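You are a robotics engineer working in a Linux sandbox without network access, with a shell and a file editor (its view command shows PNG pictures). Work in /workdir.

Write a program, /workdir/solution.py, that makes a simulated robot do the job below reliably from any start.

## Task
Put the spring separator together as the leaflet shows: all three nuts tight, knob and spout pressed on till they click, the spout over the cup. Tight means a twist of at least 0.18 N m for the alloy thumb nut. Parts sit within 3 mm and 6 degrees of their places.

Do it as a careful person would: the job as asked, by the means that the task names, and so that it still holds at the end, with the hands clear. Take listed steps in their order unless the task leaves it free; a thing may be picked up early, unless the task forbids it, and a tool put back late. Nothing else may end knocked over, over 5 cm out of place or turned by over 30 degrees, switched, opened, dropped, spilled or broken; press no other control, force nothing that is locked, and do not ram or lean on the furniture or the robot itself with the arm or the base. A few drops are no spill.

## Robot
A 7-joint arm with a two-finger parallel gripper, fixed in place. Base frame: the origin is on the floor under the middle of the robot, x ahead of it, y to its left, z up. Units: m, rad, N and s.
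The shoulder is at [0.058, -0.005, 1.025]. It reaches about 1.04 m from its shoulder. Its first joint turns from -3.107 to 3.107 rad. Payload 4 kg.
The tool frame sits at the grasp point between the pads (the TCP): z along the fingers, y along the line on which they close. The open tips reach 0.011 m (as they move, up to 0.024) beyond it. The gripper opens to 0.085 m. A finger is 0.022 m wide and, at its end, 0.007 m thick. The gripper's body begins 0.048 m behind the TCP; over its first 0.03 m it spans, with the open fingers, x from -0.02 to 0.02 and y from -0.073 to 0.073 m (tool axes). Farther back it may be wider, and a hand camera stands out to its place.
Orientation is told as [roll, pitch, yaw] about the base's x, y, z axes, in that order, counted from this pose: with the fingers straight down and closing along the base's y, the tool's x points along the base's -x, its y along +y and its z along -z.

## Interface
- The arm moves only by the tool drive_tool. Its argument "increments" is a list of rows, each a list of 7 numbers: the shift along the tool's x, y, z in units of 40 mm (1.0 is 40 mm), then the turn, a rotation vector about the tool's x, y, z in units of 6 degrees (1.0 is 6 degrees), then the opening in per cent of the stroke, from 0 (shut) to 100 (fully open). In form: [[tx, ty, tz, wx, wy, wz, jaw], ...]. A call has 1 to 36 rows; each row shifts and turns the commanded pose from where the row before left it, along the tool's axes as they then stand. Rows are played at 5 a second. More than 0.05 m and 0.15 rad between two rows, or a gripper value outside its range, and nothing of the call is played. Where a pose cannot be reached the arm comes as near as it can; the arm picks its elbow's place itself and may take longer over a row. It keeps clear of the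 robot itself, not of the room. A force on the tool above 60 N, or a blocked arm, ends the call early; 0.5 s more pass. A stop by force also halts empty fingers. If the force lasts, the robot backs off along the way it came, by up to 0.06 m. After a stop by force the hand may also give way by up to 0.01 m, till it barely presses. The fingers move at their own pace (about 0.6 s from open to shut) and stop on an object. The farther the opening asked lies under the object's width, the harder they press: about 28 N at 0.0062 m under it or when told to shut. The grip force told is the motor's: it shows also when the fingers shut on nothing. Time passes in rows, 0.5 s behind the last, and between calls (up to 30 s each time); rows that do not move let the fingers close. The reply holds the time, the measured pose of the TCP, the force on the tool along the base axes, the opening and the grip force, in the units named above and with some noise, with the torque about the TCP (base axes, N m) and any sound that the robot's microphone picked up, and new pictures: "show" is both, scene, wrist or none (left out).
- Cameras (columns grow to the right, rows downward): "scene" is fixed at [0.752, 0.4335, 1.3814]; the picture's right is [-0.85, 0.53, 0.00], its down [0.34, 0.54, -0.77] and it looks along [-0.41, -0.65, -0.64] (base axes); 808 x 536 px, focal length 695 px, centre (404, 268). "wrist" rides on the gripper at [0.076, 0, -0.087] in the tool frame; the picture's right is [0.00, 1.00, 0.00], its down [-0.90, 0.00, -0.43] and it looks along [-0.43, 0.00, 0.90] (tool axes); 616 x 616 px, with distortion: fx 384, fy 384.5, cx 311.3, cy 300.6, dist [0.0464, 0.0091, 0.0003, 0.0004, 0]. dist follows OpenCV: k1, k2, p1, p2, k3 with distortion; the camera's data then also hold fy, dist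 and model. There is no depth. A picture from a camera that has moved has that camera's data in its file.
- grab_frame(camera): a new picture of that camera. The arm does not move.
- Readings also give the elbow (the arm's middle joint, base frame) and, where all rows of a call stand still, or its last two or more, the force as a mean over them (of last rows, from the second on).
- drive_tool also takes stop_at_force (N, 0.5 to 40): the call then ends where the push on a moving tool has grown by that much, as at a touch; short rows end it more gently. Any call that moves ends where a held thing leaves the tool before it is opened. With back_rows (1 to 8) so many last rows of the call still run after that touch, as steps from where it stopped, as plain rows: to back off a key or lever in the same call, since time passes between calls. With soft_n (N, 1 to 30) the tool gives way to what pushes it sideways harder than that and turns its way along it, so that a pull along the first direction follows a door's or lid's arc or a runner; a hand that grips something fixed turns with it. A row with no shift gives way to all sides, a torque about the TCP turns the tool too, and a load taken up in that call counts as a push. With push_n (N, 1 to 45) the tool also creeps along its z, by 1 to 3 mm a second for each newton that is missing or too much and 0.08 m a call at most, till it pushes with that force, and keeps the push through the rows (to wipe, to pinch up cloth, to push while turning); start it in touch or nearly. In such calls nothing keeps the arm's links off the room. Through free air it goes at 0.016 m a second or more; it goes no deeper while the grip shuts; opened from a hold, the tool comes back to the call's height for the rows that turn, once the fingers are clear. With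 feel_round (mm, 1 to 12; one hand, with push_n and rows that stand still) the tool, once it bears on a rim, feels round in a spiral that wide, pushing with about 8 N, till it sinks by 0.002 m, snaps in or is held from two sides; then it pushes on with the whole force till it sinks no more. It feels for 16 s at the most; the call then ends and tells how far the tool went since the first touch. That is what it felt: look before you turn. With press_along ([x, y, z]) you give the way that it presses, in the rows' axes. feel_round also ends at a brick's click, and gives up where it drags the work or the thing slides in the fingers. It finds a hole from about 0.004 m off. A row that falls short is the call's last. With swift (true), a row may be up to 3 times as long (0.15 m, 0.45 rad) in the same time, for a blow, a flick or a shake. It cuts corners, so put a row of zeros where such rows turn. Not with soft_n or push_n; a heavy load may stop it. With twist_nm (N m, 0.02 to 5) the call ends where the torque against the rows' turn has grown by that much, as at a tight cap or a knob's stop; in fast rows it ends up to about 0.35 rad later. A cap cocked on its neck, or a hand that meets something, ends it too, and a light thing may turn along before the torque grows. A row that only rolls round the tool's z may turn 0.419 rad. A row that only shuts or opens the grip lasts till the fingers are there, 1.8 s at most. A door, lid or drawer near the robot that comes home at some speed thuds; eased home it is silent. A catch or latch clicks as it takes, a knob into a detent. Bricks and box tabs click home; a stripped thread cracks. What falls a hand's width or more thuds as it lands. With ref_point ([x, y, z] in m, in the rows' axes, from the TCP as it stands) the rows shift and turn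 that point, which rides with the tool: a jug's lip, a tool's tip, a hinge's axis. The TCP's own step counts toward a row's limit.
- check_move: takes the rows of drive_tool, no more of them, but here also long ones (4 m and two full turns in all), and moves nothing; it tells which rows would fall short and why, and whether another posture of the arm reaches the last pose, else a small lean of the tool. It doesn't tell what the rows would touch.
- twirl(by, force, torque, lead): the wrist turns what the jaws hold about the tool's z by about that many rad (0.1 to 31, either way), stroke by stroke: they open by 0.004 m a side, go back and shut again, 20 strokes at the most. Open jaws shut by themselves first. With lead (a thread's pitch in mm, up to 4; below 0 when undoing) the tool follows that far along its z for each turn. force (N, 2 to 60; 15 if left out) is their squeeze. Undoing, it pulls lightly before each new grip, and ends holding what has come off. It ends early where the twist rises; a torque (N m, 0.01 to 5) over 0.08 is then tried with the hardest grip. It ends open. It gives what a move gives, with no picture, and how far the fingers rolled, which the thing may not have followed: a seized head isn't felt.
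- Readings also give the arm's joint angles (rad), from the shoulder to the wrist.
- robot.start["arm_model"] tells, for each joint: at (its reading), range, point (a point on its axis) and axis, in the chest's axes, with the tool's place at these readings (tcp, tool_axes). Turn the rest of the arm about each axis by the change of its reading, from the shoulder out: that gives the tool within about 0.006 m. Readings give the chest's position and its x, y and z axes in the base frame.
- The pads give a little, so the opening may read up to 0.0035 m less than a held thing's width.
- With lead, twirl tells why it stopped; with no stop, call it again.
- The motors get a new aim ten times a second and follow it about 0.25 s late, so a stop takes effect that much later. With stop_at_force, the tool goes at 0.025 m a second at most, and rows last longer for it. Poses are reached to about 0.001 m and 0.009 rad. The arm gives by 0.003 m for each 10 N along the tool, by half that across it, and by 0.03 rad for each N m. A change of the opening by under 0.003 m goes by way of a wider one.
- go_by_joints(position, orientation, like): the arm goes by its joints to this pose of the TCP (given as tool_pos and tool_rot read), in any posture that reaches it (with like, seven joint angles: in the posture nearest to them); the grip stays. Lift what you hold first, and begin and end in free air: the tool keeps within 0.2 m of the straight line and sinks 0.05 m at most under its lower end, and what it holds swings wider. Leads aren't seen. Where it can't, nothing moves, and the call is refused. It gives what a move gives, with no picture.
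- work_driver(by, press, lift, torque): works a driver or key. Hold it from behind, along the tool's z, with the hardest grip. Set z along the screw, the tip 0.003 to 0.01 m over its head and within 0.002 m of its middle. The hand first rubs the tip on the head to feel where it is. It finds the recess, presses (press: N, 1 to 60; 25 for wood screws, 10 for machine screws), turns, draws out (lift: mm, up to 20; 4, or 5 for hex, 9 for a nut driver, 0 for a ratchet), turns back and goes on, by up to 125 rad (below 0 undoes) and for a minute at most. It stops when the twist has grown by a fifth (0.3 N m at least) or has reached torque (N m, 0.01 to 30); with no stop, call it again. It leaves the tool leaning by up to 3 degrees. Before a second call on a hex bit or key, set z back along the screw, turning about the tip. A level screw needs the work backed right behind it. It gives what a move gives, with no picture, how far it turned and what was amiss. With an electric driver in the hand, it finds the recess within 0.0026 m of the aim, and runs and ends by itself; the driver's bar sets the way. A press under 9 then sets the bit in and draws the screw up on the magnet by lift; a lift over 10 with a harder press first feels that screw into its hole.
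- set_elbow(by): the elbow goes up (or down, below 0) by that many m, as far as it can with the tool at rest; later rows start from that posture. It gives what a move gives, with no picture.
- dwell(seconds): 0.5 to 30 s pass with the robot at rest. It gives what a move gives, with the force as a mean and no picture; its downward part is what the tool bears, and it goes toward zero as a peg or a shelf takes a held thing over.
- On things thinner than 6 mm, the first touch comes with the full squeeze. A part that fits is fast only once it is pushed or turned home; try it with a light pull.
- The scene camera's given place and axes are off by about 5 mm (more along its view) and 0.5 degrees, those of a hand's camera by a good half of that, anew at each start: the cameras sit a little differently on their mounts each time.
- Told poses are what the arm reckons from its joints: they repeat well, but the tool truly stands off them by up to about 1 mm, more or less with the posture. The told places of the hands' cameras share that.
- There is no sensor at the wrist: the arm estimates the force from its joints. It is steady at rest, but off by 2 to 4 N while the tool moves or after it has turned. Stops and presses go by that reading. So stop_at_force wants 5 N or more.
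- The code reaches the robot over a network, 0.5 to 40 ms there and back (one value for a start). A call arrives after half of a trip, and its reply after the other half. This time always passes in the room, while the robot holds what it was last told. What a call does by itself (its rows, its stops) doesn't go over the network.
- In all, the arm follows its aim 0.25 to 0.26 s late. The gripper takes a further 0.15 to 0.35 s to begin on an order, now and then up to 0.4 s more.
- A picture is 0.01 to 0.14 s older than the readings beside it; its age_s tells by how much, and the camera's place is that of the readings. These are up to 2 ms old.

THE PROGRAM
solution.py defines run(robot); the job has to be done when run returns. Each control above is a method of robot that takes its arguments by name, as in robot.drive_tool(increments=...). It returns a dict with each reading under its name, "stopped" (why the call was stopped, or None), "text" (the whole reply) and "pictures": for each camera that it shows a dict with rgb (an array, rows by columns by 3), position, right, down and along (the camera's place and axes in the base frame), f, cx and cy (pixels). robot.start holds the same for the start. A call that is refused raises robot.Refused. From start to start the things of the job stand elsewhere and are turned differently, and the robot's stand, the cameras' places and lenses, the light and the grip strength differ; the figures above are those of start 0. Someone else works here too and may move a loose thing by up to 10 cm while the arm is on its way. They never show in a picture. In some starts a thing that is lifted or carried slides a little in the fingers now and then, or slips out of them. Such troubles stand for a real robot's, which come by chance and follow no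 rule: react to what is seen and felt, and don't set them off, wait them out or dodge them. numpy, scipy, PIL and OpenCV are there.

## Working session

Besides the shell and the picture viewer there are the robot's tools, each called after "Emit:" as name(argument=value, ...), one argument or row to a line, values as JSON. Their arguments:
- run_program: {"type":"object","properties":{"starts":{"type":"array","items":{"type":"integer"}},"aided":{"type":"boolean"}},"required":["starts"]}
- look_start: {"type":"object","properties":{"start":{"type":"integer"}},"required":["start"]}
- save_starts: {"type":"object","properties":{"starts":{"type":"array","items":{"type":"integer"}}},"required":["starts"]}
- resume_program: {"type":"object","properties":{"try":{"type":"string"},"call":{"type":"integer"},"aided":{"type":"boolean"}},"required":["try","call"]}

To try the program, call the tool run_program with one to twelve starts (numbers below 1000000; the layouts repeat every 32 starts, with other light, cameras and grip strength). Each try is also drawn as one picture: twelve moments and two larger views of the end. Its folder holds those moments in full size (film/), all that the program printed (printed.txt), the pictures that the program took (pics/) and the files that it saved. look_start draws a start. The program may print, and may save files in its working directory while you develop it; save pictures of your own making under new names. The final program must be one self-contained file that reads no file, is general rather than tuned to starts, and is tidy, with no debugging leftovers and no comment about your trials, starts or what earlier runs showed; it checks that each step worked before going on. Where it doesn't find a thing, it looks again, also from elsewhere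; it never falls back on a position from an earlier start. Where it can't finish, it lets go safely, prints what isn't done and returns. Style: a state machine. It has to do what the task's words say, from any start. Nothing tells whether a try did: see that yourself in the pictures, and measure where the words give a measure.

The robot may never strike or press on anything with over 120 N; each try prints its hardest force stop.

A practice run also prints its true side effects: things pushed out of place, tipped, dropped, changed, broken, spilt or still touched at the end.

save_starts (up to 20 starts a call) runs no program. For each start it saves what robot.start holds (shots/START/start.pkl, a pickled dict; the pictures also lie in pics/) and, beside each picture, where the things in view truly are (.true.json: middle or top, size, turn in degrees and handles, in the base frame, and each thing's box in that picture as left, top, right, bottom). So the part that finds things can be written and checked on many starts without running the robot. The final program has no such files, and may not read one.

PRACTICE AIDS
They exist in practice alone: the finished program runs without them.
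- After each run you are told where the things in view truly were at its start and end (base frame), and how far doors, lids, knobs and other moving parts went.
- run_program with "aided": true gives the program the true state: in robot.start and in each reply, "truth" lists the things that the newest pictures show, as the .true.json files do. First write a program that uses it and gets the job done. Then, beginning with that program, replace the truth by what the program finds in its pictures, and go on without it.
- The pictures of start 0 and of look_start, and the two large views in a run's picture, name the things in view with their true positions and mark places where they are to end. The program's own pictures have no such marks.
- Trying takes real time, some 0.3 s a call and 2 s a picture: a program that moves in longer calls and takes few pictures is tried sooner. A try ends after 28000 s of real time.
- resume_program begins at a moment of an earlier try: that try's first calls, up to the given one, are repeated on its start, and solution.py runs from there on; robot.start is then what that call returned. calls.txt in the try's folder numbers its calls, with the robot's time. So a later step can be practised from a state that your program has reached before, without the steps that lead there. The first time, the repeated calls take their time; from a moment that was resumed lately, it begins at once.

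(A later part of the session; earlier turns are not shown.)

```bash
cd /workdir; cat src/10_geometry.py src/20_shapes.py src/40_arm.py
```

```text
"""Puts the spring separator together in the order of its leaflet.

The file holds, in this order: frames, the shapes of the kit, vision, the arm, and the job,
which is a state machine. Lengths are in m, angles in rad, poses are 4 x 4 matrices.
"""
import re
from copy import copy
from dataclasses import dataclass
from enum import Enum, auto
from functools import lru_cache
from itertools import islice

import cv2
import numpy as np
from numpy.linalg import inv, norm
from scipy.optimize import least_squares
from scipy.spatial import ConvexHull
from scipy.spatial.transform import Rotation

MM = 0.001
TABLE = 0.73
UP = np.array([0.0, 0.0, 1.0])


# ---------------------------------------------------------------------------- frames

def frame(place=(0, 0, 0), turn=(0, 0, 0)):
    """The pose with this place and this rotation vector."""
    pose = np.eye(4)
    pose[:3, :3] = cv2.Rodrigues(np.array(turn, float))[0]
    pose[:3, 3] = place
    return pose


def flat(x=0.0, y=0.0, z=0.0, yaw=0.0):
    return frame((x, y, z), (0, 0, yaw))


def raised(pose, height):
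    return flat(z=height) @ pose


def turned(pose, turn, about=None):
    """The pose turned by a rotation vector in the room's axes, about a point or its origin."""
    about = pose[:3, 3] if about is None else about
    return frame(about, turn) @ frame(-about) @ pose


def apply(pose, points):
    return np.asarray(points, float) @ pose[:3, :3].T + pose[:3, 3]


def turn_of(pose):
    return Rotation.from_matrix(pose[:3, :3]).as_rotvec()


def yaw_of(pose):
    return np.arctan2(pose[1, 0], pose[0, 0])


def gap(a, b):
    """The level distance between two poses."""
    return norm(a[:2, 3] - b[:2, 3])


def wrap(angle, period=2 * np.pi):
    return (angle + period / 2) % period - period / 2


def unit(vectors):
    return vectors / np.maximum(norm(vectors, axis=-1, keepdims=True), 1e-12)


def swing(a, b):
    """The shortest rotation vector that takes direction a to direction b."""
    axis = np.cross(a, b)
    return unit(axis) * np.arctan2(norm(axis), np.dot(a, b))


def corners(xs, ys, zs):
    return np.array([[x, y, z] for x in xs for y in ys for z in zs], float)


# ---------------------------------------------------------------------------- the robot's build

SHOULDER = np.array([0.06, 0.0, 1.025])
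WRIST_TO_TCP = 0.3095
WRIST_REACH = (0.255, 0.727)
STROKE = 0.085
GIVE = 0.0003
AMPLE = 0.01
FINGERS_DOWN = frame(turn=(np.pi, 0, 0))
CAMERA_MOUNT = frame((0.0763, 0, -0.0867), (0, -0.4445, 0)) @ flat(yaw=np.pi / 2)


def hand_pose(place, heading):
    """Fingers straight down, with the camera standing out towards the heading."""
    return flat(*place, heading) @ FINGERS_DOWN


def bearing(place):
    return np.arctan2(place[1] - SHOULDER[1], place[0] - SHOULDER[0])


def lean_axis(place):
    """The axis about which the fingers turn to point away from the robot."""
    return np.array([np.sin(bearing(place)), -np.cos(bearing(place)), 0.0])


def lean_and_twist(pose):
    """The hand's lean (a rotation vector) and its heading, counted from the arm's own."""
    lean = swing(-UP, pose[:3, 2])
    return lean, wrap(yaw_of(turned(pose, -lean)) - bearing(pose[:3, 3]))


def in_reach(pose, slack=0.0):
    span = norm(pose[:3, 3] - WRIST_TO_TCP * pose[:3, 2] - SHOULDER)
    return WRIST_REACH[0] - slack <= span <= WRIST_REACH[1] + slack


def leaned_into_reach(pose, slack=0.0):
    """The pose with the least lean added that lets the arm reach it."""
    for size in np.arange(0, 1.2, 0.01):
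        for angle in (size, -size):
            leaned = turned(pose, angle * lean_axis(pose[:3, 3]))
            if in_reach(leaned, slack):
                return leaned
    return pose


def tip_depth(width):
    """How far the finger tips stand beyond the TCP at this opening."""
    return np.sqrt(0.0575 ** 2 - (width / 2 - 0.0057) ** 2) - 0.033


def finger_blocks(width):
    """The fingers as convex blocks in the tool frame: pad, back, outer and inner link."""
    y, z = width / 2 / MM, tip_depth(width) / MM
    outlines = (
        (11, [(y, z), (y + 8, z), (y + 8, z - 38), (y, z - 38)]),
        (8, [(y + 8, z - 4), (y + 14, z - 10), (y + 18, z - 34), (y + 8, z - 38)]),
        (11, [(y + 17, z - 34), (y + 31, z - 47), (70, -66), (70, -90), (y + 8, z - 55)]),
        (20, [(y + 1, z - 39), (y + 13, z - 39), (22, -82), (6, -76)]))
    return [np.array([[x, side * a, b] for x in (-half, half) for a, b in outline]) * MM
            for half, outline in outlines for side in (1, -1)]


HAND_BLOCKS = [corners(*spans) * MM for spans in (
    ((-30, 30), (-36, 36), (-85, -63)),
    ((-42, 42), (-42, 42), (-200, -85)),
    ((-42, 42), (-42, 42), (-330, -200)),
    ((-68, -40), (-26, 26), (-140, -85)),
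    ((40, 104), (-23, 23), (-122, -76)),
    ((40, 75), (-47, 47), (-185, -140)))]

ROBOT_COLUMN = corners((-0.05, 0.06, 0.12), (-0.06, 0, 0.06), np.arange(TABLE, 1.1, 0.02))


@lru_cache
def hand_faces(width):
    return [np.unique(ConvexHull(block).equations.round(9), axis=0)
            for block in finger_blocks(width) + HAND_BLOCKS]


def clearance(tool, width, obstacles):
    """About how far the hand stays from these points as it comes down to this pose."""
    lowest = apply(tool, np.vstack(finger_blocks(width)[:2]))[:, 2].min()
    near = obstacles[(obstacles[:, 2] > lowest) & (norm(obstacles[:, :2] - tool[:2, 3], axis=1) < 0.2)]
    local = apply(inv(tool), np.vstack([near, near - 0.02 * UP]))
    local = local[norm(local[:, :2], axis=1) < np.minimum(0.08 - local[:, 2], 0.125)]
    return min((faces[:, :3] @ local.T + faces[:, 3:]).max(axis=0).min(initial=AMPLE)
               for faces in hand_faces(width))


def merit(tool, width, obstacles, least=0.002):
    """How good a pose is for the hand to work at; None where it cannot, or has too little room."""
    twist = abs(lean_and_twist(tool)[1])
    if twist > 2.8 or not (in_reach(tool) and in_reach(raised(tool, 0.04))):
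        return None
    room = clearance(tool, width, obstacles)
    return room - 0.0005 * twist ** 2 if room > least else None


def watching(spot, heading, height=0.44, lean=0.3):
    """The hand pose at which the camera looks down on a spot, with the fingers beside it."""
    pose = turned(hand_pose(spot, heading), lean * lean_axis(spot))
    camera = pose @ CAMERA_MOUNT
    sight = camera[:3, :3] @ (0, -0.25, 1.0)
    return frame(spot + sight * height / sight[2] - camera[:3, 3]) @ pose


# ---------------------------------------------------------------------------- the shapes of the kit
# Shapes are written in mm in each thing's own frame, whose origin lies under it on the table.
# A curve is an array of rows (point, tangent).

def ring(radius, z, x=0.0, y=0.0, count=40):
    """A level circle; one of negative radius runs clockwise, as round a hole."""
    angle = np.arange(count) * 2 * np.pi / count
    out = np.c_[np.cos(angle), np.sin(angle), 0 * angle]
    return np.c_[(abs(radius) * out + (x, y, z)) * MM, np.sign(radius) * np.cross(UP, out)]


def line(start, end, count=16):
    points = np.linspace(start, end, count + 2)[1:-1] * MM
    return np.c_[points, np.tile(unit(points[-1] - points[0]), (count, 1))]


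def rectangle(x0, x1, half, z, count=16):
    """A level rectangle; one with x0 over x1 runs clockwise."""
    ends = [(x0, -half, z), (x1, -half, z), (x1, half, z), (x0, half, z)]
    return np.vstack([line(ends[i - 1], ends[i], count) for i in range(4)])


def bend(x, z, radius, first):
    """An upright quarter circle that begins at the angle `first`."""
    angle = first + np.linspace(0, np.pi / 2, 8)
    cos, sin = np.cos(angle), np.sin(angle)
    return np.c_[np.c_[x + radius * cos, 0 * cos, z + radius * sin] * MM, -sin, 0 * cos, cos]


COOL, WARM, LIGHT, DARK, BLUE = (1, 0), (-1, 0), (0, 0.5), (0, -0.5), (1, -0.35)
ALL, FAR, NEAR = 0, -1, 1


def edge(curve, tone, side=ALL, bulge=0.0):
    """A curve that shows as an edge, with the tone on its left and seen on this side of the thing.
    With a bulge it is the middle of a tube of that radius, and the edge is the tube's flank."""
    return np.c_[curve, np.tile((*tone, side, bulge * MM), (len(curve), 1))]


def tube(curve, tone, radius):
    return np.vstack([edge(curve * (1, 1, 1, way, way, way), tone, ALL, radius) for way in (1, -1)])


def slab(x0, x1, half, z, step=7):
    """Points all over a level rectangle."""
    return corners(np.linspace(x0, x1, int((x1 - x0) / step) + 2),
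                   np.linspace(-half, half, int(2 * half / step) + 2), [z]) * MM


def column(radius, z0, z1, x=0.0, y=0.0):
    """Points all round an upright cylinder."""
    return np.vstack([ring(radius, z, x, y, count=int(radius) + 8)[:, :3]
                      for z in np.linspace(z0, z1, int((z1 - z0) / 15) + 2)])


@dataclass(eq=False)
class Thing:
    """What a thing looks like and what room it takes.

    colour: bounds on log(red / green), log(blue / green) and log(green), less the table's.
    skin and around: level curves that lie on that colour, and round the thing.
    period: the turn after which it is the same again, 0 for a round thing.
    """
    name: str
    colour: tuple
    skin: np.ndarray
    around: np.ndarray
    edges: list
    body: list
    period: float = 0.0

    def outline(self, eye):
        """The edges as seen from an eye in the thing's frame: rows (point, tangent, tone)."""
        rows = np.vstack(self.edges)
        sight = eye - rows[:, :3]
        facing = np.sign(np.sum(np.cross(rows[:, 3:6], UP) * sight, axis=1))
        rows[:, :3] += rows[:, 9:] * unit(np.cross(rows[:, 3:6], sight))
        return rows[rows[:, 8] * facing >= 0, :8]

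    @property
    def radius(self):
        return norm(np.vstack(self.body)[:, :2], axis=1).max()

    def yaws(self, step):
        return np.arange(0, max(self.period, step) - 1e-6, step)

    def points(self, pose):
        return apply(pose, np.vstack(self.body))


class SteppedBase(Thing):
    def outline(self, eye):
        """Leaves out what the block hides of the plate."""
        rows = super().outline(eye)
        sight = eye - rows[:, :3]
        behind = rows[:, 0] + sight[:, 0] * (0.063 - rows[:, 2]) / sight[:, 2] > -0.058
        return rows[(rows[:, 2] > 0.05) | ~behind]


TABLE_COLOUR = ((-0.04, 0.06), (-0.1, 0.045), (-1.2, 0.7))

BASE = SteppedBase(
    "base", ((-0.9, -0.15), (0.15, 0.8), (-2, 0.4)), rectangle(-120, 48, 66, 35),
    rectangle(-155, 80, 100, 35),
    [edge(rectangle(-54.7, 54.7, 74.7, 60.1, 20)[20:], BLUE, FAR),
     edge(np.delete(rectangle(-129.9, -58, 74.8, 10.85, 20), range(40, 60), axis=0), BLUE, FAR),
     edge(ring(42.6, 66, count=60), BLUE), edge(ring(-46.35, 67.8, count=60), BLUE),
     edge(ring(23, 19.1, -95), BLUE), edge(ring(-26.35, 19, -95), BLUE)],
    [slab(-55, 55, 75, 62), slab(-55, 55, 75, 35), slab(-130, -55, 75, 12), column(46, 69, 69),
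     column(26, 20, 20, -95), column(4, 62, 103), column(3, 62, 146, 0, 60),
     column(3, 62, 146, 0, -60)], 2 * np.pi)

LEAFLET = Thing(
    "leaflet", ((-0.5, 0), (0.05, 0.6), (-1.5, 0.9)), rectangle(4, 16, 204, 0, 30),
    rectangle(-7, 25, 222, 0, 30), [],
    [apply(frame(turn=(0, -1.12, 0)), slab(0, 297, 215, 0, 10)), slab(0, 190, 215, 4, 15)],
    2 * np.pi)

COLLAR = Thing(
    "collar", ((-0.12, 0.32), (-1.25, -0.24), (-1.2, 0.9)), ring(9.5, 9), ring(22, 9),
    [edge(ring(11.9, 10), WARM, FAR), edge(ring(11.7, 0), WARM, NEAR),
     edge(ring(-6.1, 9.6, count=24), WARM, FAR)], [column(12, 0, 10)])

ROTOR = Thing(
    "rotor", ((0.3, 0.85), (-1.2, -0.08), (-1.2, 0.5)), ring(29, 4), ring(44, 4),
    [edge(ring(35, 3), WARM, FAR), edge(ring(35, 0), WARM, NEAR),
     edge(rectangle(-11.4, 11.4, 11.4, 20, 10), LIGHT), edge(rectangle(4.7, -4.7, 4.7, 20, 5), LIGHT)],
    [np.vstack([column(35, 0, 10), column(22, 10, 10)]), slab(-11.5, 11.5, 11.5, 20)], np.pi / 2)

NUT = Thing(
    "nut", ((-0.22, -0.01), (0.06, 0.36), (-0.6, 0.9)), ring(8.5, 15), ring(23, 15),
    [edge(ring(12.85, 15), COOL), edge(ring(-3.6, 14.8, count=20), LIGHT)], [column(13, 0, 15)])

DRUM = Thing(
    "drum", ((-0.22, -0.035), (0.03, 0.24), (-0.6, 0.45)), ring(40.5, 40), ring(70, 40),
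    [edge(ring(42, 65, count=60), COOL, FAR), edge(ring(-39, 65, count=60), COOL, FAR),
     edge(ring(42, 0), COOL, NEAR), edge(ring(-39, 0), COOL, NEAR)], [column(42, 0, 65)])

COVER = Thing(
    "cover", ((-0.14, -0.01), (0.05, 0.28), (-0.25, 0.9)), rectangle(-40, 40, 68, 6),
    rectangle(-53, 53, 81, 6),
    [edge(rectangle(-45, 45, 73, 6), LIGHT), edge(ring(-3.4, 6, 0, 60, 16), LIGHT),
     edge(ring(-3.4, 6, 0, -60, 16), LIGHT), edge(ring(-7.25, 6, -23, 0, 24), LIGHT),
     edge(ring(-10.45, 23.3, 16, 0, 24), LIGHT)], [slab(-45, 45, 73, 6), column(16, 6, 24, 16)],
    2 * np.pi)

CUP = Thing(
    "cup", ((0.55, 2.5), (-0.2, 0.45), (-3, 0.2)), ring(20, 58), ring(50, 58),
    [edge(ring(26, 61.5, count=60), WARM, FAR), edge(ring(-24.5, 62, count=60), LIGHT, FAR)],
    [np.vstack([column(26, 40, 62), column(22, 0, 25)])])

KNOB = Thing(
    "knob", ((-0.2, 0.05), (0.02, 0.36), (-2.5, -0.35)), ring(7, 17), ring(23, 17),
    [edge(ring(10.5, 17.3, count=60), DARK, FAR), edge(ring(10.8, 0.3), DARK, NEAR)],
    [column(11, 0, 18)])

SPOUT_LINE = np.vstack([bend(-17, 34, 17, 0), line((-17, 0, 51), (-55, 0, 51), 12),
                        bend(-55, 34, 17, np.pi / 2)])
SPOUT = Thing(
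    "spout", ((-0.22, -0.01), (0.08, 0.36), (-1.4, 0.2)), rectangle(-70, -2, 4, 50),
    rectangle(-95, 25, 20, 50), [tube(SPOUT_LINE, COOL, 9), edge(ring(10.5, 20, count=24), COOL, NEAR)],
    [column(10, 6, 48), column(9, 22, 48, -72), slab(-66, -6, 8, 58)], 2 * np.pi)

FUNNEL = Thing(
    "funnel", ((0.02, 0.4), (-2.6, -0.6), (-1.6, 0.6)), ring(22, 55), ring(40, 55),
    [edge(ring(28, 56, count=60), WARM, FAR), edge(ring(-25.3, 56, count=60), LIGHT, FAR)],
    [np.vstack([column(28, 50, 56), column(18, 38, 38), column(10, 6, 25)])])

HOLDER_BODY = slab(-87, 97, 26, 18)


# ---------------------------------------------------------------------------- the arm

class Trouble(Exception):
    """A step did not go as it should."""


class Arm:
    """Moves the tool by poses. `pose` is the measured one, `aim` the commanded one.

    clicked: a part was heard to snap home, and was not heard to pop out since.
    """

    def __init__(self, robot):
        self.robot = robot
        self.mount, self.table_tint = CAMERA_MOUNT, None
        self.clicked = False
        self.read(robot.start)
        self.aim, self.jaw = self.pose, min(self.width, STROKE)

    def read(self, reply):
        turn = Rotation.from_euler("xyz", reply["tool_rot"]).as_rotvec()
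        self.pose = frame(reply["tool_pos"], turn) @ hand_pose((0, 0, 0), np.pi)
        self.width, self.joints, self.load = reply["gripper_width"], reply["joint angles"], reply["force"][2]
        for sound in re.findall("snap|click|pop", str(reply.get("heard"))):
            self.clicked = sound != "pop"
        return reply["stopped"]

    def look(self):
        picture = self.robot.grab_frame(camera="wrist")["pictures"]["wrist"]
        view = View(picture, self.pose @ self.mount, self.table_tint)
        return view.without(finger_blocks(self.width) + HAND_BLOCKS[:1], self.pose)

    def look_from_outside(self):
        picture = self.robot.grab_frame(camera="scene")["pictures"]["scene"]
        camera = frame(picture["position"])
        camera[:3, :3] = np.column_stack([picture[axis] for axis in ("right", "down", "along")])
        return View(picture, camera)

    def follow(self, poses, **options):
        """Drives through the poses, one row each. Gives the reason of a stop, or None."""
        for first in range(0, len(poses), 36):
            rows = []
            for pose in poses[first:first + 36]:
                step, self.aim = inv(self.aim) @ pose, pose
                rows.append(np.r_[step[:3, 3] / 0.04, np.degrees(turn_of(step)) / 6,
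                                  100 * min(self.jaw / STROKE, 1)].tolist())
            stop = self.read(self.robot.drive_tool(increments=rows, **options))
            if stop:
                self.aim = self.pose
                return stop
        return None

    @staticmethod
    def path(start, goal, stride):
        """Poses on the line to the goal. The wrist turns the way that its joint allows, and
        the hand leans where the arm would not reach otherwise."""
        (lean0, twist0), (lean1, twist1) = lean_and_twist(start), lean_and_twist(goal)
        shift = goal[:3, 3] - start[:3, 3]
        sweep = abs(wrap(bearing(goal[:3, 3]) - bearing(start[:3, 3])))
        turn = abs(twist1 - twist0) + norm(lean1 - lean0) + sweep
        count = int(np.ceil(max(norm(shift) / stride, turn / 0.13, 1) - 1e-6))
        while True:
            poses = [start]
            for part in np.arange(1, count + 1) / count:
                place = start[:3, 3] + part * shift
                upright = hand_pose(place, bearing(place) + twist0 + part * (twist1 - twist0))
                poses.append(leaned_into_reach(turned(upright, lean0 + part * (lean1 - lean0)), 0.004))
            turns = [norm(turn_of(inv(a) @ b)) for a, b in zip(poses, poses[1:])]
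            if max(turns) < 0.145 or count > 100:
                return poses[1:]
            count += 2

    def move(self, *goals, stride=0.035):
        """Goes through free air by way of the goals."""
        for goal in goals:
            for _ in range(4):
                poses = self.path(self.aim, goal, stride)
                stop = self.follow(poses + poses[-1:])
                if not stop and not self.is_at(poses[-1]):
                    self.follow([self.aim] * 3)
                if self.is_at(poses[-1]):
                    break
                self.aim = self.pose
                if stop and "force" in stop:
                    raise Trouble("the hand met something on its way")
            else:
                raise Trouble("the arm did not reach its goal")

    def is_at(self, pose):
        miss = inv(pose) @ self.pose
        return norm(miss[:3, 3]) < 0.003 and norm(turn_of(miss)) < 0.02

    def is_wound_up(self):
        """Whether the shoulder has turned far from the line to the hand."""
        return abs(self.joints[0] - bearing(self.pose[:3, 3])) > 1.5

    def settle(self, goal, point=(0, 0, 0), tolerance=0.0003):
        """Trims the aim by the measured pose till a point of the tool is where the goal has it."""
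        for slack in np.arange(1, 3, 0.2):
            miss, twist = apply(self.pose, point) - apply(goal, point), turn_of(self.pose @ inv(goal))
            if max(norm(miss[:2]) / tolerance, abs(miss[2]) / 0.0007, norm(twist) / 0.006) < slack:
                return
            self.aim = frame(0.7 * miss) @ turned(goal, 0.7 * twist, apply(goal, point))
            self.follow([goal])

    def lower(self, depth, stride=0.002):
        """Goes straight down by this much, or till it touches. Tells whether it touched."""
        start, count = self.aim, max(int(np.ceil(depth / stride)), 1)
        stop = self.follow([raised(start, -depth * row / count) for row in range(1, count + 1)],
                           stop_at_force=6)
        if stop and "measured" not in stop:
            self.aim = raised(start, self.pose[2, 3] - start[2, 3])
        return bool(stop)

    def push(self, force, **options):
        """Presses straight down with this force, then eases off."""
        down = (self.aim[:3, :3].T @ -UP).tolist()
        self.follow([self.aim] * 6, push_n=force, press_along=down, **options)
        self.aim = self.pose
        for _ in range(4):
            if self.load > 3:
                self.aim = raised(self.pose, -self.load * GIVE)
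                self.follow([self.pose] * 2)

    def grip(self, opening):
        self.jaw = opening
        self.follow([self.aim] * 2)

    def twirl(self, angle, torque, pitch):
        """Gives the reason of a stop or None, and how far the fingers rolled. They end open."""
        reply = self.robot.twirl(by=angle, force=15, torque=torque, lead=pitch)
        stop = self.read(reply)
        self.aim, self.jaw = self.pose, self.width
        return stop, abs(reply.get("fingers rolled", angle))

    def jump(self, goal):
        """Goes by the joints to the goal, with the elbow straight up over the arm's line."""
        place, (_, twist) = goal[:3, 3], lean_and_twist(goal)
        turn = Rotation.from_matrix((goal @ inv(hand_pose((0, 0, 0), np.pi)))[:3, :3])
        like = [float(bearing(place)), 0.5, 0.0, 1.3, 0.0, 1.3, float(twist)]
        self.read(self.robot.go_by_joints(position=place.tolist(), like=like,
                                          orientation=turn.as_euler("xyz").tolist()))
        self.aim = goal if self.is_at(goal) else self.pose
```

```bash
cd /workdir; cat mk.sh dev/log.py dev/data.py dev/slips.py; ls dev runs
```

```text
#!/bin/bash
# mk.sh fast|dev|final
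cd /workdir; cat src/*.py > solution.py
if [ $1 != final ]; then echo "NO_TWIRL = $([ $1 = fast ] && echo True || echo False)" >> solution.py; cat dev/log.py >> solution.py; [ -n "$2" ] && cat $2 >> solution.py; fi
python -c "import solution"


# ---- development only
import pickle as _pk, time as _tm, sys as _sys, builtins as _bi
np.set_printoptions(precision=2, suppress=True, linewidth=200)
_LOG = []; _N = [0]; _F = [None]; _TAG = ['']
def _w(*a):
    if _F[0] is None: _F[0] = open('trace.txt', 'w')
    _bi.print(*a, file=_F[0], flush=True)
def print(*a):
    _w('PRINT', *a)
    if not str(a[0]).startswith('done'): _bi.print(*a)
_SKIP=('time_s','tool_pos','tool_rot','force','moment','gripper_width','finger_force','joint angles','elbow','chest position','chest axes','text','pictures','truth','stopped',"joints allow a turn about the tool's z of",'mean force','taken')
def _near(l, only_held=0):
    j = _JOB[0]
    if not j or not j.todo or not l.get('truth') or (only_held and j.held is None and _TAG[0] not in ('tighten', 'run_down', 'press')): return ''
    pose = frame(l['tool_pos'], Rotation.from_euler('xyz', l['tool_rot']).as_rotvec()) @ hand_pose((0, 0, 0), np.pi)
    ts = [t for t in l['truth'] if j.step.thing.name == t['name'].split()[-1]]
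    if not ts: return ''
    t = min(ts, key=lambda t: norm(np.array(t['centre']) - pose[:3, 3]))
    return f"<{(apply(inv(pose), t['centre']) * 1000).round(1)} tilt {t['tilt']}>"
class _Robot:
    def __init__(s, r):
        s.r = r; s.start = r.start; s.Refused = r.Refused; s.t0 = _tm.time(); s.truth = r.start.get('truth')
    def __getattr__(s, name):
        def call(**k):
            _N[0] += 1
            if _N[0] > 1100 or _tm.time() - s.t0 > (1100 if NO_TWIRL else 3600): raise SystemError('watchdog')
            opts = {a: (len(b) if a == 'increments' else b) for a, b in k.items() if a not in ('like', 'position', 'orientation', 'press_along')}
            try: l = getattr(s.r, name)(**k)
            except s.r.Refused as e:
                _w(_N[0], name, opts, 'REFUSED', e); _N[0] -= 1; raise
            s.truth = l.get('truth'); s.last = l
            if 'tool_pos' in l:
                _w(_N[0], name[:5], *[f'{a[:4]}={b}' for a, b in opts.items()], 't', l['time_s'], l['tool_pos'], l['tool_rot'], 'F', l['force'], 'w', l['gripper_width'], round(l['finger_force']), 'q', [round(q, 1) for q in l['joint angles'][0::2]], _near(l, 1), (l['stopped'] or '').replace('the force on the tool changed by as much as was asked', 'TOUCH').split('; the commanded')[0][:200],
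                      {a: b for a, b in l.items() if a not in _SKIP and not a.startswith('stopped')} or '')
            return l
        return call
_look = Arm.look
def _look2(self):
    v = _look(self); pic = {k: b for k, b in self.robot.last['pictures']['wrist'].items() if k != 'rgb'}; j = _JOB[0]
    _LOG.append(dict(n=_N[0], pic=pic, tool=self.pose, width=self.width, mount=self.mount, tint=self.table_tint, truth=self.robot.truth, tag=_TAG[0], held=j.held, base=j.base, part=j.part, seat=j.seat, step=len(j.mounted)))
    _pk.dump(_LOG, open('views.pkl', 'wb'))
    near = []
    for t in self.robot.truth or []:
        if j.todo and j.step.thing.name == t['name'].split()[-1] and norm(np.array(t['centre'][:2]) - self.pose[:2, 3]) < 0.055:
            near.append(f"{t['centre']} yaw {t['yaw']} tilt {t['tilt']} z {t['foot_top_z']} in tool {(apply(inv(self.pose), t['centre']) * 1000).round(1)}")
    _w(_N[0], 'LOOK', len(_LOG) - 1, 'real', round(_tm.time() - self.robot.t0), *near); return v
Arm.look = _look2
_fit = fit
def fit(view, thing, pose, *a, **k):
    p, q = _fit(view, thing, pose, *a, **k); who = _sys._getframe(1).f_code.co_name
    if who != 'find' and len(a) < 3 or (len(a) > 2 and a[2] == (2, 2)):
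        R = _JOB[0].arm.pose[:3, :3]; _w('   FIT', who, thing.name, 'q %.2f' % q, 'd(tool)', (p[:3, 3] - pose[:3, 3]) @ R * 1000, 'deg', np.degrees(turn_of(p @ inv(pose)) @ R))
    return p, q
_JOB = [None]
def _wrap(name):
    f = getattr(Job, name)
    def g(self):
        held = self.held; _TAG[0] = name; _w('==', name, self.todo[0].label if self.todo else '', 'call', _N[0]); r = f(self)
        if name == 'insert': _w('   OVER SEAT %.1f' % (((self.arm.pose @ held)[2, 3] - self.seat[2, 3]) * 1000), self.arm.clicked)
        if name == 'survey': _w('   BASE', self.base[:2, 3] * 1000, 'deg %.2f' % np.degrees(yaw_of(self.base)), 'leaflet', self.leaflet is not None and (apply(self.leaflet, (0.095, 0, 0))[:2] * 1000, round(np.degrees(yaw_of(self.leaflet)) - 90)), [(t.name, (p[:2, 3] * 1000).round().tolist()) for t, p in self.loose])
        return r
    setattr(Job, name, g)
def _screw(self):
    self.fastened = True; self.seat = raised(self.seat, 0.006); return State.RELEASE
if NO_TWIRL: Job.tighten = Job.run_down = _screw
_fp = Job.follow_part
def _fp2(self):
    h = self.held; _fp(self)
    if h is not self.held: _w('   SLID', (self.held[:3, 3] - h[:3, 3]) * 1000, np.degrees(turn_of(self.held @ inv(h))))
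Job.follow_part = _fp2
for _s in State:
    if _s is not State.DONE: _wrap(_s.name.lower())
def run(robot):
    _JOB[0] = Job(_Robot(robot)); _JOB[0].run()
import glob,pickle,re,os,sys,time
_src=''.join(open(f).read() for f in sorted(glob.glob('/workdir/src/*.py')))
exec(compile(_src,'ALL','exec')); open('/workdir/ALL','w').write(_src)
np.set_printoptions(precision=4,suppress=True,linewidth=200)
NAMES={'brass collar':'collar','orange rotor':'rotor','clear drum':'drum','white drum cover':'cover','yellow inlet funnel':'funnel','red catch cup':'cup','alloy thumb nut':'nut','grey outlet spout':'spout','black speed knob':'knob','funnel and spout holder':'holder','spring separator leaflet':'leaflet','blue separator base':'base'}
def load(run,only=None):
    L=pickle.load(open(run+'/views.pkl','rb')); fs=sorted(glob.glob(run+'/pics/*_wrist.png'),key=lambda f:int(os.path.basename(f).split('_')[0]))[1:]
    vs=[]; tint=L[-1].get('tint')
    if tint is None:
        B=base_of([dict(t,name='base') for l in L for t in l['truth'] if 'base' in t['name']]); v=View(dict(L[0]['pic'],rgb=cv2.imread(fs[0])[...,::-1]),L[0]['tool']@L[-1]['mount'])
        tint=(np.median(sample(v.colours,v.project(apply(B,BASE.around[:,:3]))),0)+v.table)[:2]
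    for i,(l,f) in enumerate(zip(L,fs)):
        if only is not None and not only(i,l): continue
        pic=dict(l['pic'],rgb=cv2.imread(f)[...,::-1]); v=View(pic,l['tool']@(L[-1]['mount'] if i<9 else l['mount']),tint).without(finger_blocks(l['width'])+HAND_BLOCKS[:1],l['tool']); v.tool=l['tool']; v.tag=l['tag']; v.truth=l['truth']; v.file=f; v.i=i; v.log=l; vs.append(v)
    return vs
def things(vs):
    T={}
    for v in vs:
        for t in v.truth or []:
            if t['name'] in NAMES: T[t['name'],tuple(np.round(t['centre'][:2],3))]=dict(t,name=NAMES[t['name']])
    return list(T.values())
def base_of(T):
    t=[t for t in T if t['name']=='base'][0]; return flat(*t['centre'][:2],TABLE,np.radians(t['yaw']+90))@flat(0.0375)
RUNS=sorted(glob.glob('/workdir/runs/010_*'))
def sheet(ims,cols,out='/workdir/dev/a.png'):
    ims=[np.clip(i,0,255).astype(np.uint8) for i in ims]; ims=[np.dstack([i]*3) if i.ndim==2 else i for i in ims]
    while len(ims)%cols: ims.append(np.zeros_like(ims[0]))
    cv2.imwrite(out,np.vstack([np.hstack(ims[i:i+cols]) for i in range(0,len(ims),cols)])[...,::-1])
def crop(v,centre,half,size=200,marks=(),label=''):
    c=v.project(np.array(centre)); h=half*384/((np.array(centre)-v.eye)@v.camera[:3,2]); s=size/(2*h)
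    M=np.array([[s,0,size/2-s*c[0]],[0,s,size/2-s*c[1]]]); im=np.ascontiguousarray(np.clip(cv2.warpAffine(v.rgb,M,(size,size),flags=cv2.INTER_CUBIC),0,255).astype(np.uint8))
    for px,col in marks:
        for p in px@M[:,:2].T+M[:,2]:
            if 0<=p[0]<size-1 and 0<=p[1]<size-1: cv2.circle(im,(int(p[0]*16),int(p[1]*16)),14,col,-1,cv2.LINE_AA,4)
    if label: cv2.putText(im,label,(2,11),0,0.38,(255,255,0),1)
    return im
import sys,re,glob,numpy as np
for f in sorted(glob.glob(f'/workdir/runs/{sys.argv[1]}_start*/trace.txt'),key=lambda p:int(p.split('start')[1].split('/')[0])):
    st='';last=None;out=[];t0=0
    for l in open(f):
        if l.startswith('=='):
            st=l.split()[1:3]
            if st[0] in('grasp','release','recover','screw'): last=None
        if 'SLID' in l: out.append(f'{st} {l.strip()}')
        m=re.search(r'^(\d+) drive.* t (\S+) \[\S+ \S+ (\S+)\].* w (\S+) .*<\[([^\]]*)\] tilt (\d+)>',l)
        if m and st[0] in('grasp','carry','insert','set_down'):
            p=np.array(m[5].split(),float); t=int(m[6])
            if last is None: t0=float(m[2])
            elif (np.abs(p-last[0]).max()>2 or abs(t-last[1])>1) and not ('right' in lab and len(sys.argv)>2): out.append(f"{st[0]}-{st[1]} call {m[1]} dt {float(m[2])-t0:.0f} z {m[3]} w {m[4]} d {(p-last[0]).round(1)} tilt {last[1]}>{t}{' feel' if 'feel=' in l else ''}{' touch' if 'TOUCH' in l else ''}")
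            last=(p,t)
        if l.startswith('=='): lab=l
    print(f.split('/')[3],*out[:8],sep='\n   ')
dev:
a.png
b.png
ba0.py
ba1.py
ba2.py
c1.py
collect.py
data.py
l.py
lib0.py
lib1.py
log.py
m1.py
m2.py
mont.py
ov.py
ov0.png
ov1.png
ov2.png
ov3.png
slips.py
sub.py
t1.py
t10.py
t11.py
t12.py
t13.py
t2.py
t3.py
t4.py
t5.py
t6.py
t7.py
t8.py
t9.py
t_base.py
t_hand.py
t_plan.py
v0.py

runs:
002_start1
004_start1
005_start1
006_start1
007_start1
008_start1
009_start2
009_start3
010_start0
010_start10
010_start15
010_start16
010_start18
010_start23
010_start5
010_start8
011_start1
011_start16
011_start3
012_start0
012_start1
012_start12
012_start13
012_start18
012_start22
012_start26
012_start29
012_start30
012_start4
012_start7
012_start9
013_start12
013_start13
013_start26
013_start30
013_start33
013_start34
013_start37
013_start38
013_start39
013_start40
013_start42
013_start44
014_start12
014_start13
014_start26
014_start30
014_start34
014_start44
014_start50
014_start61
```

```bash
cd /workdir; python dev/slips.py 014; for s in 12 61 34 26; do echo "--- $s"; grep -n -B7 -A2 "PRINT.*\(not in the fingers\|did not reach\)" runs/014_start$s/trace.txt | cut -c1-330 | head -24; done
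```

```text
014_start12
   carry-nut call 86 dt 2 z 0.9584 w 0.0 d [ 17.9  56.4 190. ] tilt 0>180
   carry-nut call 87 dt 4 z 0.9568 w 0.0 d [ 74.1 -21.5  10.5] tilt 180>0
   carry-nut call 88 dt 5 z 0.8735 w 0.0 d [  0.4   0.2 -83.3] tilt 0>0
014_start13
   carry-drum call 133 dt 2 z 1.0028 w 0.004 d [ 0.  -0.2  0.9] tilt 1>8
   carry-drum call 134 dt 5 z 1.0034 w 0.004 d [-0.2 -0.1 -0.3] tilt 8>1
   ['carry', 'cup'] SLID [ 1.55 -0.04 -0.46] [-0.    1.67 -0.  ]
   carry-cup call 287 dt 7 z 0.8263 w 0.0512 d [ 0.6 -0.5 -0.1] tilt 0>2
014_start26
   carry-rotor call 58 dt 2 z 0.9669 w 0.0228 d [-1.1 -0.   2.5] tilt 0>1
   ['carry', 'rotor'] SLID [-0.37  0.15  3.62] [ 0.    0.55 -0.  ]
   insert-drum call 125 dt 9 z 0.8702 w 0.0036 d [ 0.2 -0.2  3.8] tilt 0>0
   insert-drum call 138 dt 70 z 0.865 w 0.0036 d [-0.3  0.4 -1.2] tilt 0>2 feel
   set_down-drum call 156 dt 14 z 0.8043 w 0.0148 d [ 2.1 -0.5  2.1] tilt 2>0
   carry-cover call 225 dt 7 z 0.9567 w 0.032 d [-0.1 -0.6  1. ] tilt 0>4
   ['carry', 'cover'] SLID [-0.61  0.07  0.84] [-0.   -3.77 -0.  ]
   carry-cover call 228 dt 10 z 0.9171 w 0.032 d [ 0.1  0.4 -0.4] tilt 4>0
014_start30
   carry-drum call 118 dt 2 z 1.0017 w 0.0044 d [-0.1 -0.6  0.5] tilt 0>3
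   carry-drum call 119 dt 4 z 1.0012 w 0.0044 d [ 0.2  0.8 -0.2] tilt 3>0
   carry-cup call 246 dt 2 z 1.0067 w 0.0517 d [-0.2  0.4  0.1] tilt 0>6
   carry-cup call 247 dt 5 z 1.0067 w 0.0517 d [ 0.8 -0.5  0.4] tilt 6>0
   carry-spout call 292 dt 2 z 0.9847 w 0.0176 d [ 0.  -0.1  0.1] tilt 1>6
   carry-spout call 293 dt 7 z 0.9854 w 0.0176 d [ 0.5 -0.1  0.2] tilt 6>1
   carry-funnel call 315 dt 2 z 0.9885 w 0.0548 d [0.6 0.4 1. ] tilt 0>6
   carry-funnel call 316 dt 3 z 0.9883 w 0.0548 d [ 0.3  0.  -0.6] tilt 6>0
014_start34
   carry-collar call 50 dt 2 z 0.957 w 0.0232 d [ 0.4 -0.5 -0.3] tilt 0>3
   carry-collar call 51 dt 3 z 0.9571 w 0.0232 d [0.  0.4 0.1] tilt 3>0
   carry-rotor call 80 dt 4 z 0.9653 w 0.0227 d [0.2 0.3 2.1] tilt 0>1
   ['carry', 'rotor'] SLID [-0.14 -0.27  2.81] [ 0.   -0.57  0.  ]
   insert-nut call 115 dt 11 z 0.8555 w 0.026 d [-0.4  0.1  0.4] tilt 2>0 touch
   carry-cover call 169 dt 2 z 0.9576 w 0.0 d [ -6.7  -1.6 195.1] tilt 0>0
   carry-cover call 170 dt 6 z 0.9557 w 0.0 d [-2.650e+01  3.358e+02 -1.000e-01] tilt 0>0
   carry-cover call 171 dt 7 z 0.9216 w 0.0 d [ -0.7   0.2 -34.1] tilt 0>0
014_start44
   ['carry', 'nut'] SLID [ 0.21  0.29 -2.12] [0.   1.45 0.  ]
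   carry-drum call 149 dt 2 z 1.0058 w 0.0039 d [-0.3 -0.9  0.8] tilt 0>8
   carry-drum call 150 dt 4 z 1.0055 w 0.0039 d [-0.3  0.2 -0.6] tilt 8>0
   ['carry', 'nut'] SLID [ 0.07  0.3  -1.88] [ 0.    0.45 -0.  ]
014_start50
   set_down-nut call 205 dt 3 z 0.9596 w 0.0252 d [ 0.   0.3 -0.7] tilt 3>1
   carry-spout call 325 dt 2 z 0.9907 w 0.0181 d [0.2 0.1 0.8] tilt 0>4
   carry-spout call 326 dt 8 z 0.9897 w 0.0181 d [-0.9 -0.4 -0.5] tilt 4>1
   carry-funnel call 349 dt 2 z 0.9905 w 0.0561 d [ 0.1 -0.4  0.6] tilt 0>5
   carry-funnel call 350 dt 4 z 0.9901 w 0.0561 d [-0.2  0.  -0.6] tilt 5>0
014_start61
   carry-rotor call 57 dt 6 z 0.9666 w 0.0227 d [-0.7 -0.3  5.1] tilt 0>0
   carry-rotor call 58 dt 8 z 0.8844 w 0.0 d [-0.6 -5.3 18.8] tilt 0>41
--- 12
110-   FIT grasp nut q 0.90 d(tool) [-0.57 -0.15 -0.  ] deg [0. 0. 0.]
111-84 drive incr=2 t 143.7 [0.408, 0.2918, 0.7571] [-0.003, 0.002, -2.358] F [-0.7, -1.7, 1.7] w 0.0257 23 q [0.3, -0.6, 0.7, -0.5]   
112-85 drive incr=5 t 145.2 [0.408, 0.2919, 0.7873] [-0.003, 0.002, -2.358] F [-2.1, -1.8, 0.4] w 0.0257 23 q [0.3, -0.6, 0.6, -0.5] <[ 0.  -0.  19.3] tilt 0>  
113-== carry nut on the spindle call 85
114-86 drive incr=6 t 147.2 [0.408, 0.2916, 0.9584] [-0.004, 0.007, -2.356] F [-0.2, -0.9, 0.6] w 0.0 18 q [0.2, -0.8, 0.4, -0.3] <[ 17.9  56.4 209.3] tilt 180> stopped in row 6: the held thing left the tool 
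115-87 drive incr=7 t 149.1 [0.5849, 0.2405, 0.9568] [-0.004, 0.002, -2.621] F [-1.2, -0.6, 1.2] w 0.0 18 q [0.1, -0.6, 0.4, -0.2] <[ 92.   34.9 219.8] tilt 0>  
116-88 drive incr=4 t 150.4 [0.5844, 0.2408, 0.8735] [-0.004, 0.002, -2.62] F [-0.6, 0.5, 0.4] w 0.0 18 q [0.1, -0.6, 0.5, -0.2] <[ 92.4  35.1 136.5] tilt 0>  
117:PRINT carry: the nut is not in the fingers
118-== recover nut on the spindle call 88
119-89 drive incr=2 t 152.0 [0.5844, 0.2408, 0.8735] [-0.004, 0.002, -2.62] F [-0.6, 0.2, 0.9] w 0.0367 0 q [0.1, -0.6, 0.5, -0.2] <[ 92.4  35.1 136.5] tilt 0>  
--- 61
69-   FIT grasp rotor q 0.81 d(tool) [-0.08  0.17 -0.  ] deg [0.   0.   0.67]
70-54 drive incr=2 t 96.2 [0.1949, 0.3543, 0.7656] [0.004, -0.004, -1.597] F [-0.6, 0.5, 0.8] w 0.0227 38 q [0.7, -0.8, 0.9, -0.6]   
71-55 drive incr=5 t 97.7 [0.1942, 0.3546, 0.7959] [0.005, -0.004, -1.597] F [-0.8, 0.2, -0.4] w 0.0227 38 q [0.6, -0.8, 0.9, -0.5] <[ 0.5 -0.3 25.9] tilt 0>  
72-== carry rotor on the spindle call 55
73-56 drive incr=6 t 99.4 [0.1937, 0.354, 0.9665] [0.004, -0.005, -1.597] F [-0.6, -0.1, 0.1] w 0.0227 38 q [0.4, -1.2, 0.5, -0.2] <[ 1.1  0.2 25.5] tilt 0>  
74-57 drive incr=19 t 103.8 [0.4558, 0.3712, 0.9666] [0.002, -0.004, 2.362] F [0.2, 0.7, 0.1] w 0.0227 38 q [0.5, -0.4, 0.3, -1.7] <[ 0.4 -0.1 30.6] tilt 0>  
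75-58 drive incr=4 t 105.3 [0.4555, 0.3719, 0.8844] [0.0, -0.004, 2.362] F [-0.1, 0.8, 0.2] w 0.0 31 q [0.5, -0.4, 0.3, -1.8] <[-0.2 -5.4 49.4] tilt 41> stopped in row 4: the held thing left the tool 
76:PRINT carry: the rotor is not in the fingers
77-== recover rotor on the spindle call 58
78-59 drive incr=2 t 106.8 [0.4555, 0.3719, 0.8844] [0.0, -0.004, 2.362] F [-0.1, 0.5, 0.0] w 0.0339 0 q [0.5, -0.4, 0.3, -1.8] <[-0.2 -5.4 49.4] tilt 41>  
--- 34
222-   FIT grasp cover q 0.96 d(tool) [-0.03 -0.1  -0.  ] deg [-0.   -0.    0.07]
223-167 drive incr=2 t 408.0 [0.6438, -0.166, 0.7622] [0.0, -0.002, 1.334] F [-0.9, 1.8, -2.4] w 0.032 23 q [-0.1, 0.4, -0.4, -1.3]   
224-168 drive incr=5 t 409.5 [0.6435, -0.1658, 0.7925] [0.002, -0.002, 1.334] F [0.4, -0.6, -2.9] w 0.032 24 q [-0.1, 0.4, -0.4, -1.3] <[-16.4  -0.7  20.5] tilt 0>  
225-== carry cover on the posts call 168
226-169 drive incr=6 t 411.6 [0.6437, -0.1664, 0.9576] [0.002, -0.002, 1.334] F [0.4, 2.0, -0.6] w 0.0 20 q [-0.1, 0.4, -0.3, -1.4] <[-23.1  -2.3 215.6] tilt 0> stopped in row 6: the held thing left the tool {'heard': 'thud'}
227-170 drive incr=15 t 415.1 [0.7005, 0.1907, 0.9557] [0.005, -0.002, -3.14] F [1.5, -0.2, -1.6] w 0.0 19 q [0.3, 0.0, -0.0, -0.3] <[-49.6 333.5 215.5] tilt 0>  
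228-171 drive incr=2 t 416.1 [0.7011, 0.1907, 0.9216] [0.005, -0.002, -3.14] F [-0.1, -1.8, -1.6] w 0.0 20 q [0.3, 0.0, -0.0, -0.3] <[-50.3 333.7 181.4] tilt 0>  
229:PRINT carry: the cover is not in the fingers
230-== recover cover on the posts call 171
231-172 drive incr=2 t 417.4 [0.7011, 0.1907, 0.9217] [0.005, -0.002, -3.14] F [-0.5, -0.7, -1.6] w 0.0428 0 q [0.3, 0.0, -0.0, -0.3] <[-50.3 333.7 181.5] tilt 0>  
--
316-== carry nut on the left post call 234
317-235 drive incr=6 t 537.6 [0.6138, 0.0529, 0.9574] [-0.002, 0.002, -2.882] F [-1.4, -0.2, 1.1] w 0.0255 24 q [0.1, -0.0, 0.0, 0.2] <[ 0.2 -0.  19.4] tilt 0>  
318-236 drive incr=7 t 539.4 [0.6726, 0.2224, 0.9576] [0.0, -0.003, -2.869] F [0.5, -0.1, 0.4] w 0.0 17 q [0.3, -0.0, 0.0, -0.1] <[  3.6  34.5 127.6] tilt 0> stopped in row 7: the held thing left the tool {'heard': 'thud'}
319-237 drive incr=2 t 540.3 [0.6852, 0.2464, 0.9573] [0.002, 0.002, -2.885] F [-1.9, 0.0, 0.7] w 0.0 17 q [0.4, -0.0, 0.0, -0.1] <[-14.8  54.2 127.4] tilt 0>  
320-238 drive incr=3 t 541.4 [0.6859, 0.2467, 0.9578] [0.002, 0.002, -2.885] F [-1.8, 0.4, 0.4] w 0.0 17 q [0.4, -0.0, 0.0, -0.1] <[-15.5  54.4 127.9] tilt 0>  
321-239 drive incr=2 t 542.3 [0.6851, 0.2501, 0.9575] [0.002, 0.002, -2.885] F [-1.9, -2.7, -0.5] w 0.0 17 q [0.4, -0.0, 0.0, -0.1] <[-15.6  57.9 127.6] tilt 0>  
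322-240 drive incr=3 t 543.5 [0.685, 0.25, 0.9171] [0.002, 0.002, -2.883] F [0.6, -1.0, 1.5] w 0.0 17 q [0.4, -0.0, 0.0, -0.1] <[-15.5  57.8  87.2] tilt 0>  
323:PRINT carry: the nut is not in the fingers
324-== recover nut on the left post call 240
325-241 drive incr=2 t 545.2 [0.6848, 0.2504, 0.9175] [-0.005, 0.0, -2.883] F [-0.6, 0.6, -0.4] w 0.0367 0 q [0.4, -0.0, 0.0, -0.1] <[-15.3  58.9  87.2] tilt 0>  
--- 26
404-   FIT grasp nut q 1.00 d(tool) [-0.65  0.27  0.  ] deg [0. 0. 0.]
405-304 drive incr=2 t 828.7 [0.4207, -0.308, 0.7573] [0.0, 0.0, 2.361] F [-0.8, -0.9, 0.9] w 0.0252 35 q [-0.6, 0.1, -0.2, 0.1]   
406-305 drive incr=5 t 830.2 [0.4205, -0.3081, 0.7872] [0.0, 0.0, 2.361] F [-0.7, -1.1, -2.0] w 0.0252 35 q [-0.6, 0.2, -0.2, 0.1] <[-0.4  0.3 19.2] tilt 1>  
407-== carry nut on the right post call 305
408-306 drive incr=6 t 832.1 [0.421, -0.3079, 0.9597] [0.0, 0.007, 2.362] F [-0.5, -1.1, 1.7] w 0.0 25 q [-0.6, 0.2, -0.1, 0.0] <[  19.9 -159.6  129.8] tilt 0> stopped in row 6: the held thing left the tool 
409-307 drive incr=4 t 833.4 [0.5059, -0.2507, 0.9568] [0.0, 0.0, 2.618] F [-0.7, -2.5, 1.0] w 0.0 26 q [-0.4, 0.1, -0.1, 0.0] <[ 15.6 -57.2 126.8] tilt 0>  
410-308 drive incr=3 t 834.5 [0.5055, -0.2509, 0.9168] [0.0, 0.0, 2.616] F [-0.7, -2.8, 1.3] w 0.0 26 q [-0.4, 0.1, -0.1, 0.1] <[ 15.7 -57.6  86.8] tilt 0>  
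411:PRINT carry: the nut is not in the fingers
412-== recover nut on the right post call 308
413-309 drive incr=2 t 836.0 [0.5054, -0.2509, 0.9168] [0.0, 0.0, 2.616] F [-0.2, -2.4, 2.1] w 0.0368 0 q [-0.4, 0.1, -0.1, 0.1] <[ 15.8 -57.6  86.8] tilt 0>  
```

```bash
cd /workdir; for s in 34 44; do echo "--- $s"; grep -n -B8 -A1 "PRINT.*\(not between\)" runs/014_start$s/trace.txt | cut -c1-280 | head -22; done
```

```text
--- 34
30-26 drive incr=2 t 58.1 [0.6607, 0.3858, 0.8258] [-0.004, 0.002, -2.618] F [0.9, -1.0, -2.0] w 0.0352 0 q [0.5, -0.4, 0.4, -0.1]   
31-27 drive incr=3 t 59.2 [0.6611, 0.3855, 0.7952] [-0.004, 0.002, -2.618] F [0.5, -1.1, -1.2] w 0.0352 0 q [0.5, -0.4, 0.4, -0.1]   
32-28 drive incr=1 t 59.9 [0.6611, 0.3861, 0.7972] [0.005, 0.002, -2.616] F [-1.6, 0.7, -1.8] w 0.0352 0 q [0.5, -0.4, 0.4, -0.1]   
33-29 drive incr=1 t 60.6 [0.6614, 0.3856, 0.7947] [-0.004, 0.002, -2.618] F [0.9, -0.9, -3.7] w 0.0352 0 q [0.5, -0.4, 0.4, -0.1]   
34-30 drive incr=1 t 61.4 [0.6615, 0.3856, 0.7959] [-0.004, 0.002, -2.618] F [-0.1, -1.4, -3.3] w 0.0352 0 q [0.5, -0.4, 0.4, -0.1]   
35-31 drive incr=8 stop=6 t 63.5 [0.6614, 0.3853, 0.7559] [0.004, -0.004, -2.618] F [0.2, 2.4, 1.3] w 0.0352 0 q [0.5, -0.4, 0.4, -0.1]   
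36-32 LOOK 10 real 88
37-   FIT grasp collar q 0.00 d(tool) [0. 0. 0.] deg [0. 0. 0.]
38:PRINT grasp: the collar is not between the fingers
39-== recover collar on the spindle call 32
--
430-321 LOOK 70 real 1021 [0.494, -0.054, 0.737] yaw -6.0 tilt 180 z [0.73, 0.745] in tool [  0.2   0.1 100.8]
431-== grasp nut on the right post call 321
432-322 drive incr=2 t 837.6 [0.4944, -0.0537, 0.8283] [0.0, 0.003, 3.142] F [0.2, -1.1, 1.7] w 0.0372 0 q [-0.1, -0.0, 0.0, 0.1]   
433-323 drive incr=3 t 838.7 [0.4945, -0.0543, 0.7976] [0.0, 0.002, 3.142] F [-0.8, -0.7, -0.4] w 0.0372 0 q [-0.1, -0.0, 0.0, 0.1]   
434-324 drive incr=1 t 839.5 [0.4952, -0.0537, 0.7978] [0.0, 0.003, 3.142] F [-2.4, -2.5, 0.4] w 0.0372 0 q [-0.1, -0.0, 0.0, 0.1]   
435-325 drive incr=8 stop=6 t 841.6 [0.4954, -0.0539, 0.7572] [0.0, 0.002, 3.142] F [1.1, -0.3, 0.7] w 0.0372 0 q [-0.1, -0.0, 0.0, 0.1]   
436-326 LOOK 71 real 1026 [0.494, -0.054, 0.737] yaw -6.0 tilt 180 z [0.73, 0.745] in tool [-1.4  0.1 20.2]
437-   FIT grasp nut q 0.32 d(tool) [0.92 0.21 0.  ] deg [0. 0. 0.]
438:PRINT grasp: the nut is not between the fingers
439-== recover nut on the right post call 326
--
--- 44
104-79 drive incr=5 t 136.2 [0.409, 0.2925, 0.8366] [0.001, -0.002, -2.353] F [-0.9, 0.2, 0.5] w 0.0601 0 q [0.2, -0.7, 0.6, -0.4]   
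105-80 LOOK 18 real 178 [0.408, 0.292, 0.737] yaw 114.0 tilt 0 z [0.73, 0.745] in tool [-0.9 -0.5 99.6]
106-== grasp nut on the spindle call 80
107-81 drive incr=2 t 137.8 [0.4086, 0.2929, 0.8272] [0.001, -0.002, -2.353] F [-1.0, 1.8, 0.9] w 0.0371 0 q [0.2, -0.7, 0.6, -0.5]   
108-82 drive incr=3 t 138.9 [0.4091, 0.2928, 0.7965] [0.001, -0.002, -2.353] F [0.1, 0.7, 0.6] w 0.0371 0 q [0.3, -0.7, 0.7, -0.5]   
109-83 drive incr=8 stop=6 t 141.1 [0.409, 0.2931, 0.7565] [0.002, -0.002, -2.351] F [-1.6, -2.2, -0.9] w 0.0371 0 q [0.3, -0.6, 0.7, -0.5]   
110-84 LOOK 19 real 183
111-   FIT grasp nut q 0.07 d(tool) [ 2.49 -3.25 -0.01] deg [0. 0. 0.]
112:PRINT grasp: the nut is not between the fingers
113-== recover nut on the spindle call 84
--
322-== grasp nut on the right post call 239
323-240 drive incr=2 t 713.2 [0.6867, 0.2514, 0.8286] [0.007, -0.302, 2.355] F [2.1, 0.8, 1.9] w 0.0371 0 q [0.2, -0.5, 0.2, -1.1]   
324-241 drive incr=3 t 714.3 [0.6873, 0.2511, 0.7987] [0.005, -0.302, 2.354] F [2.8, -0.5, 1.4] w 0.0371 0 q [0.2, -0.4, 0.2, -1.1]   
325-242 drive incr=8 stop=6 t 716.4 [0.6867, 0.2512, 0.7577] [0.007, -0.302, 2.354] F [-1.9, -1.5, 0.4] w 0.0371 0 q [0.2, -0.4, 0.2, -1.1]   
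326-243 drive incr=1 t 717.3 [0.6882, 0.2508, 0.7594] [-0.004, -0.305, 2.358] F [-2.1, -1.1, -0.4] w 0.0371 0 q [0.2, -0.4, 0.2, -1.1]   
327-244 drive incr=1 t 718.0 [0.6877, 0.2516, 0.7594] [0.003, -0.3, 2.354] F [-1.8, -0.9, -0.3] w 0.0371 0 q [0.2, -0.4, 0.2, -1.1]   
328-245 LOOK 54 real 911 [0.682, 0.257, 0.737] yaw -110.0 tilt 0 z [0.73, 0.745] in tool [-0.9  0.2 23.7]
329-   FIT grasp nut q 0.12 d(tool) [ 1.34 -0.19 -0.42] deg [0. 0. 0.]
330:PRINT grasp: the nut is not between the fingers
331-== recover nut on the right post call 245
--
```

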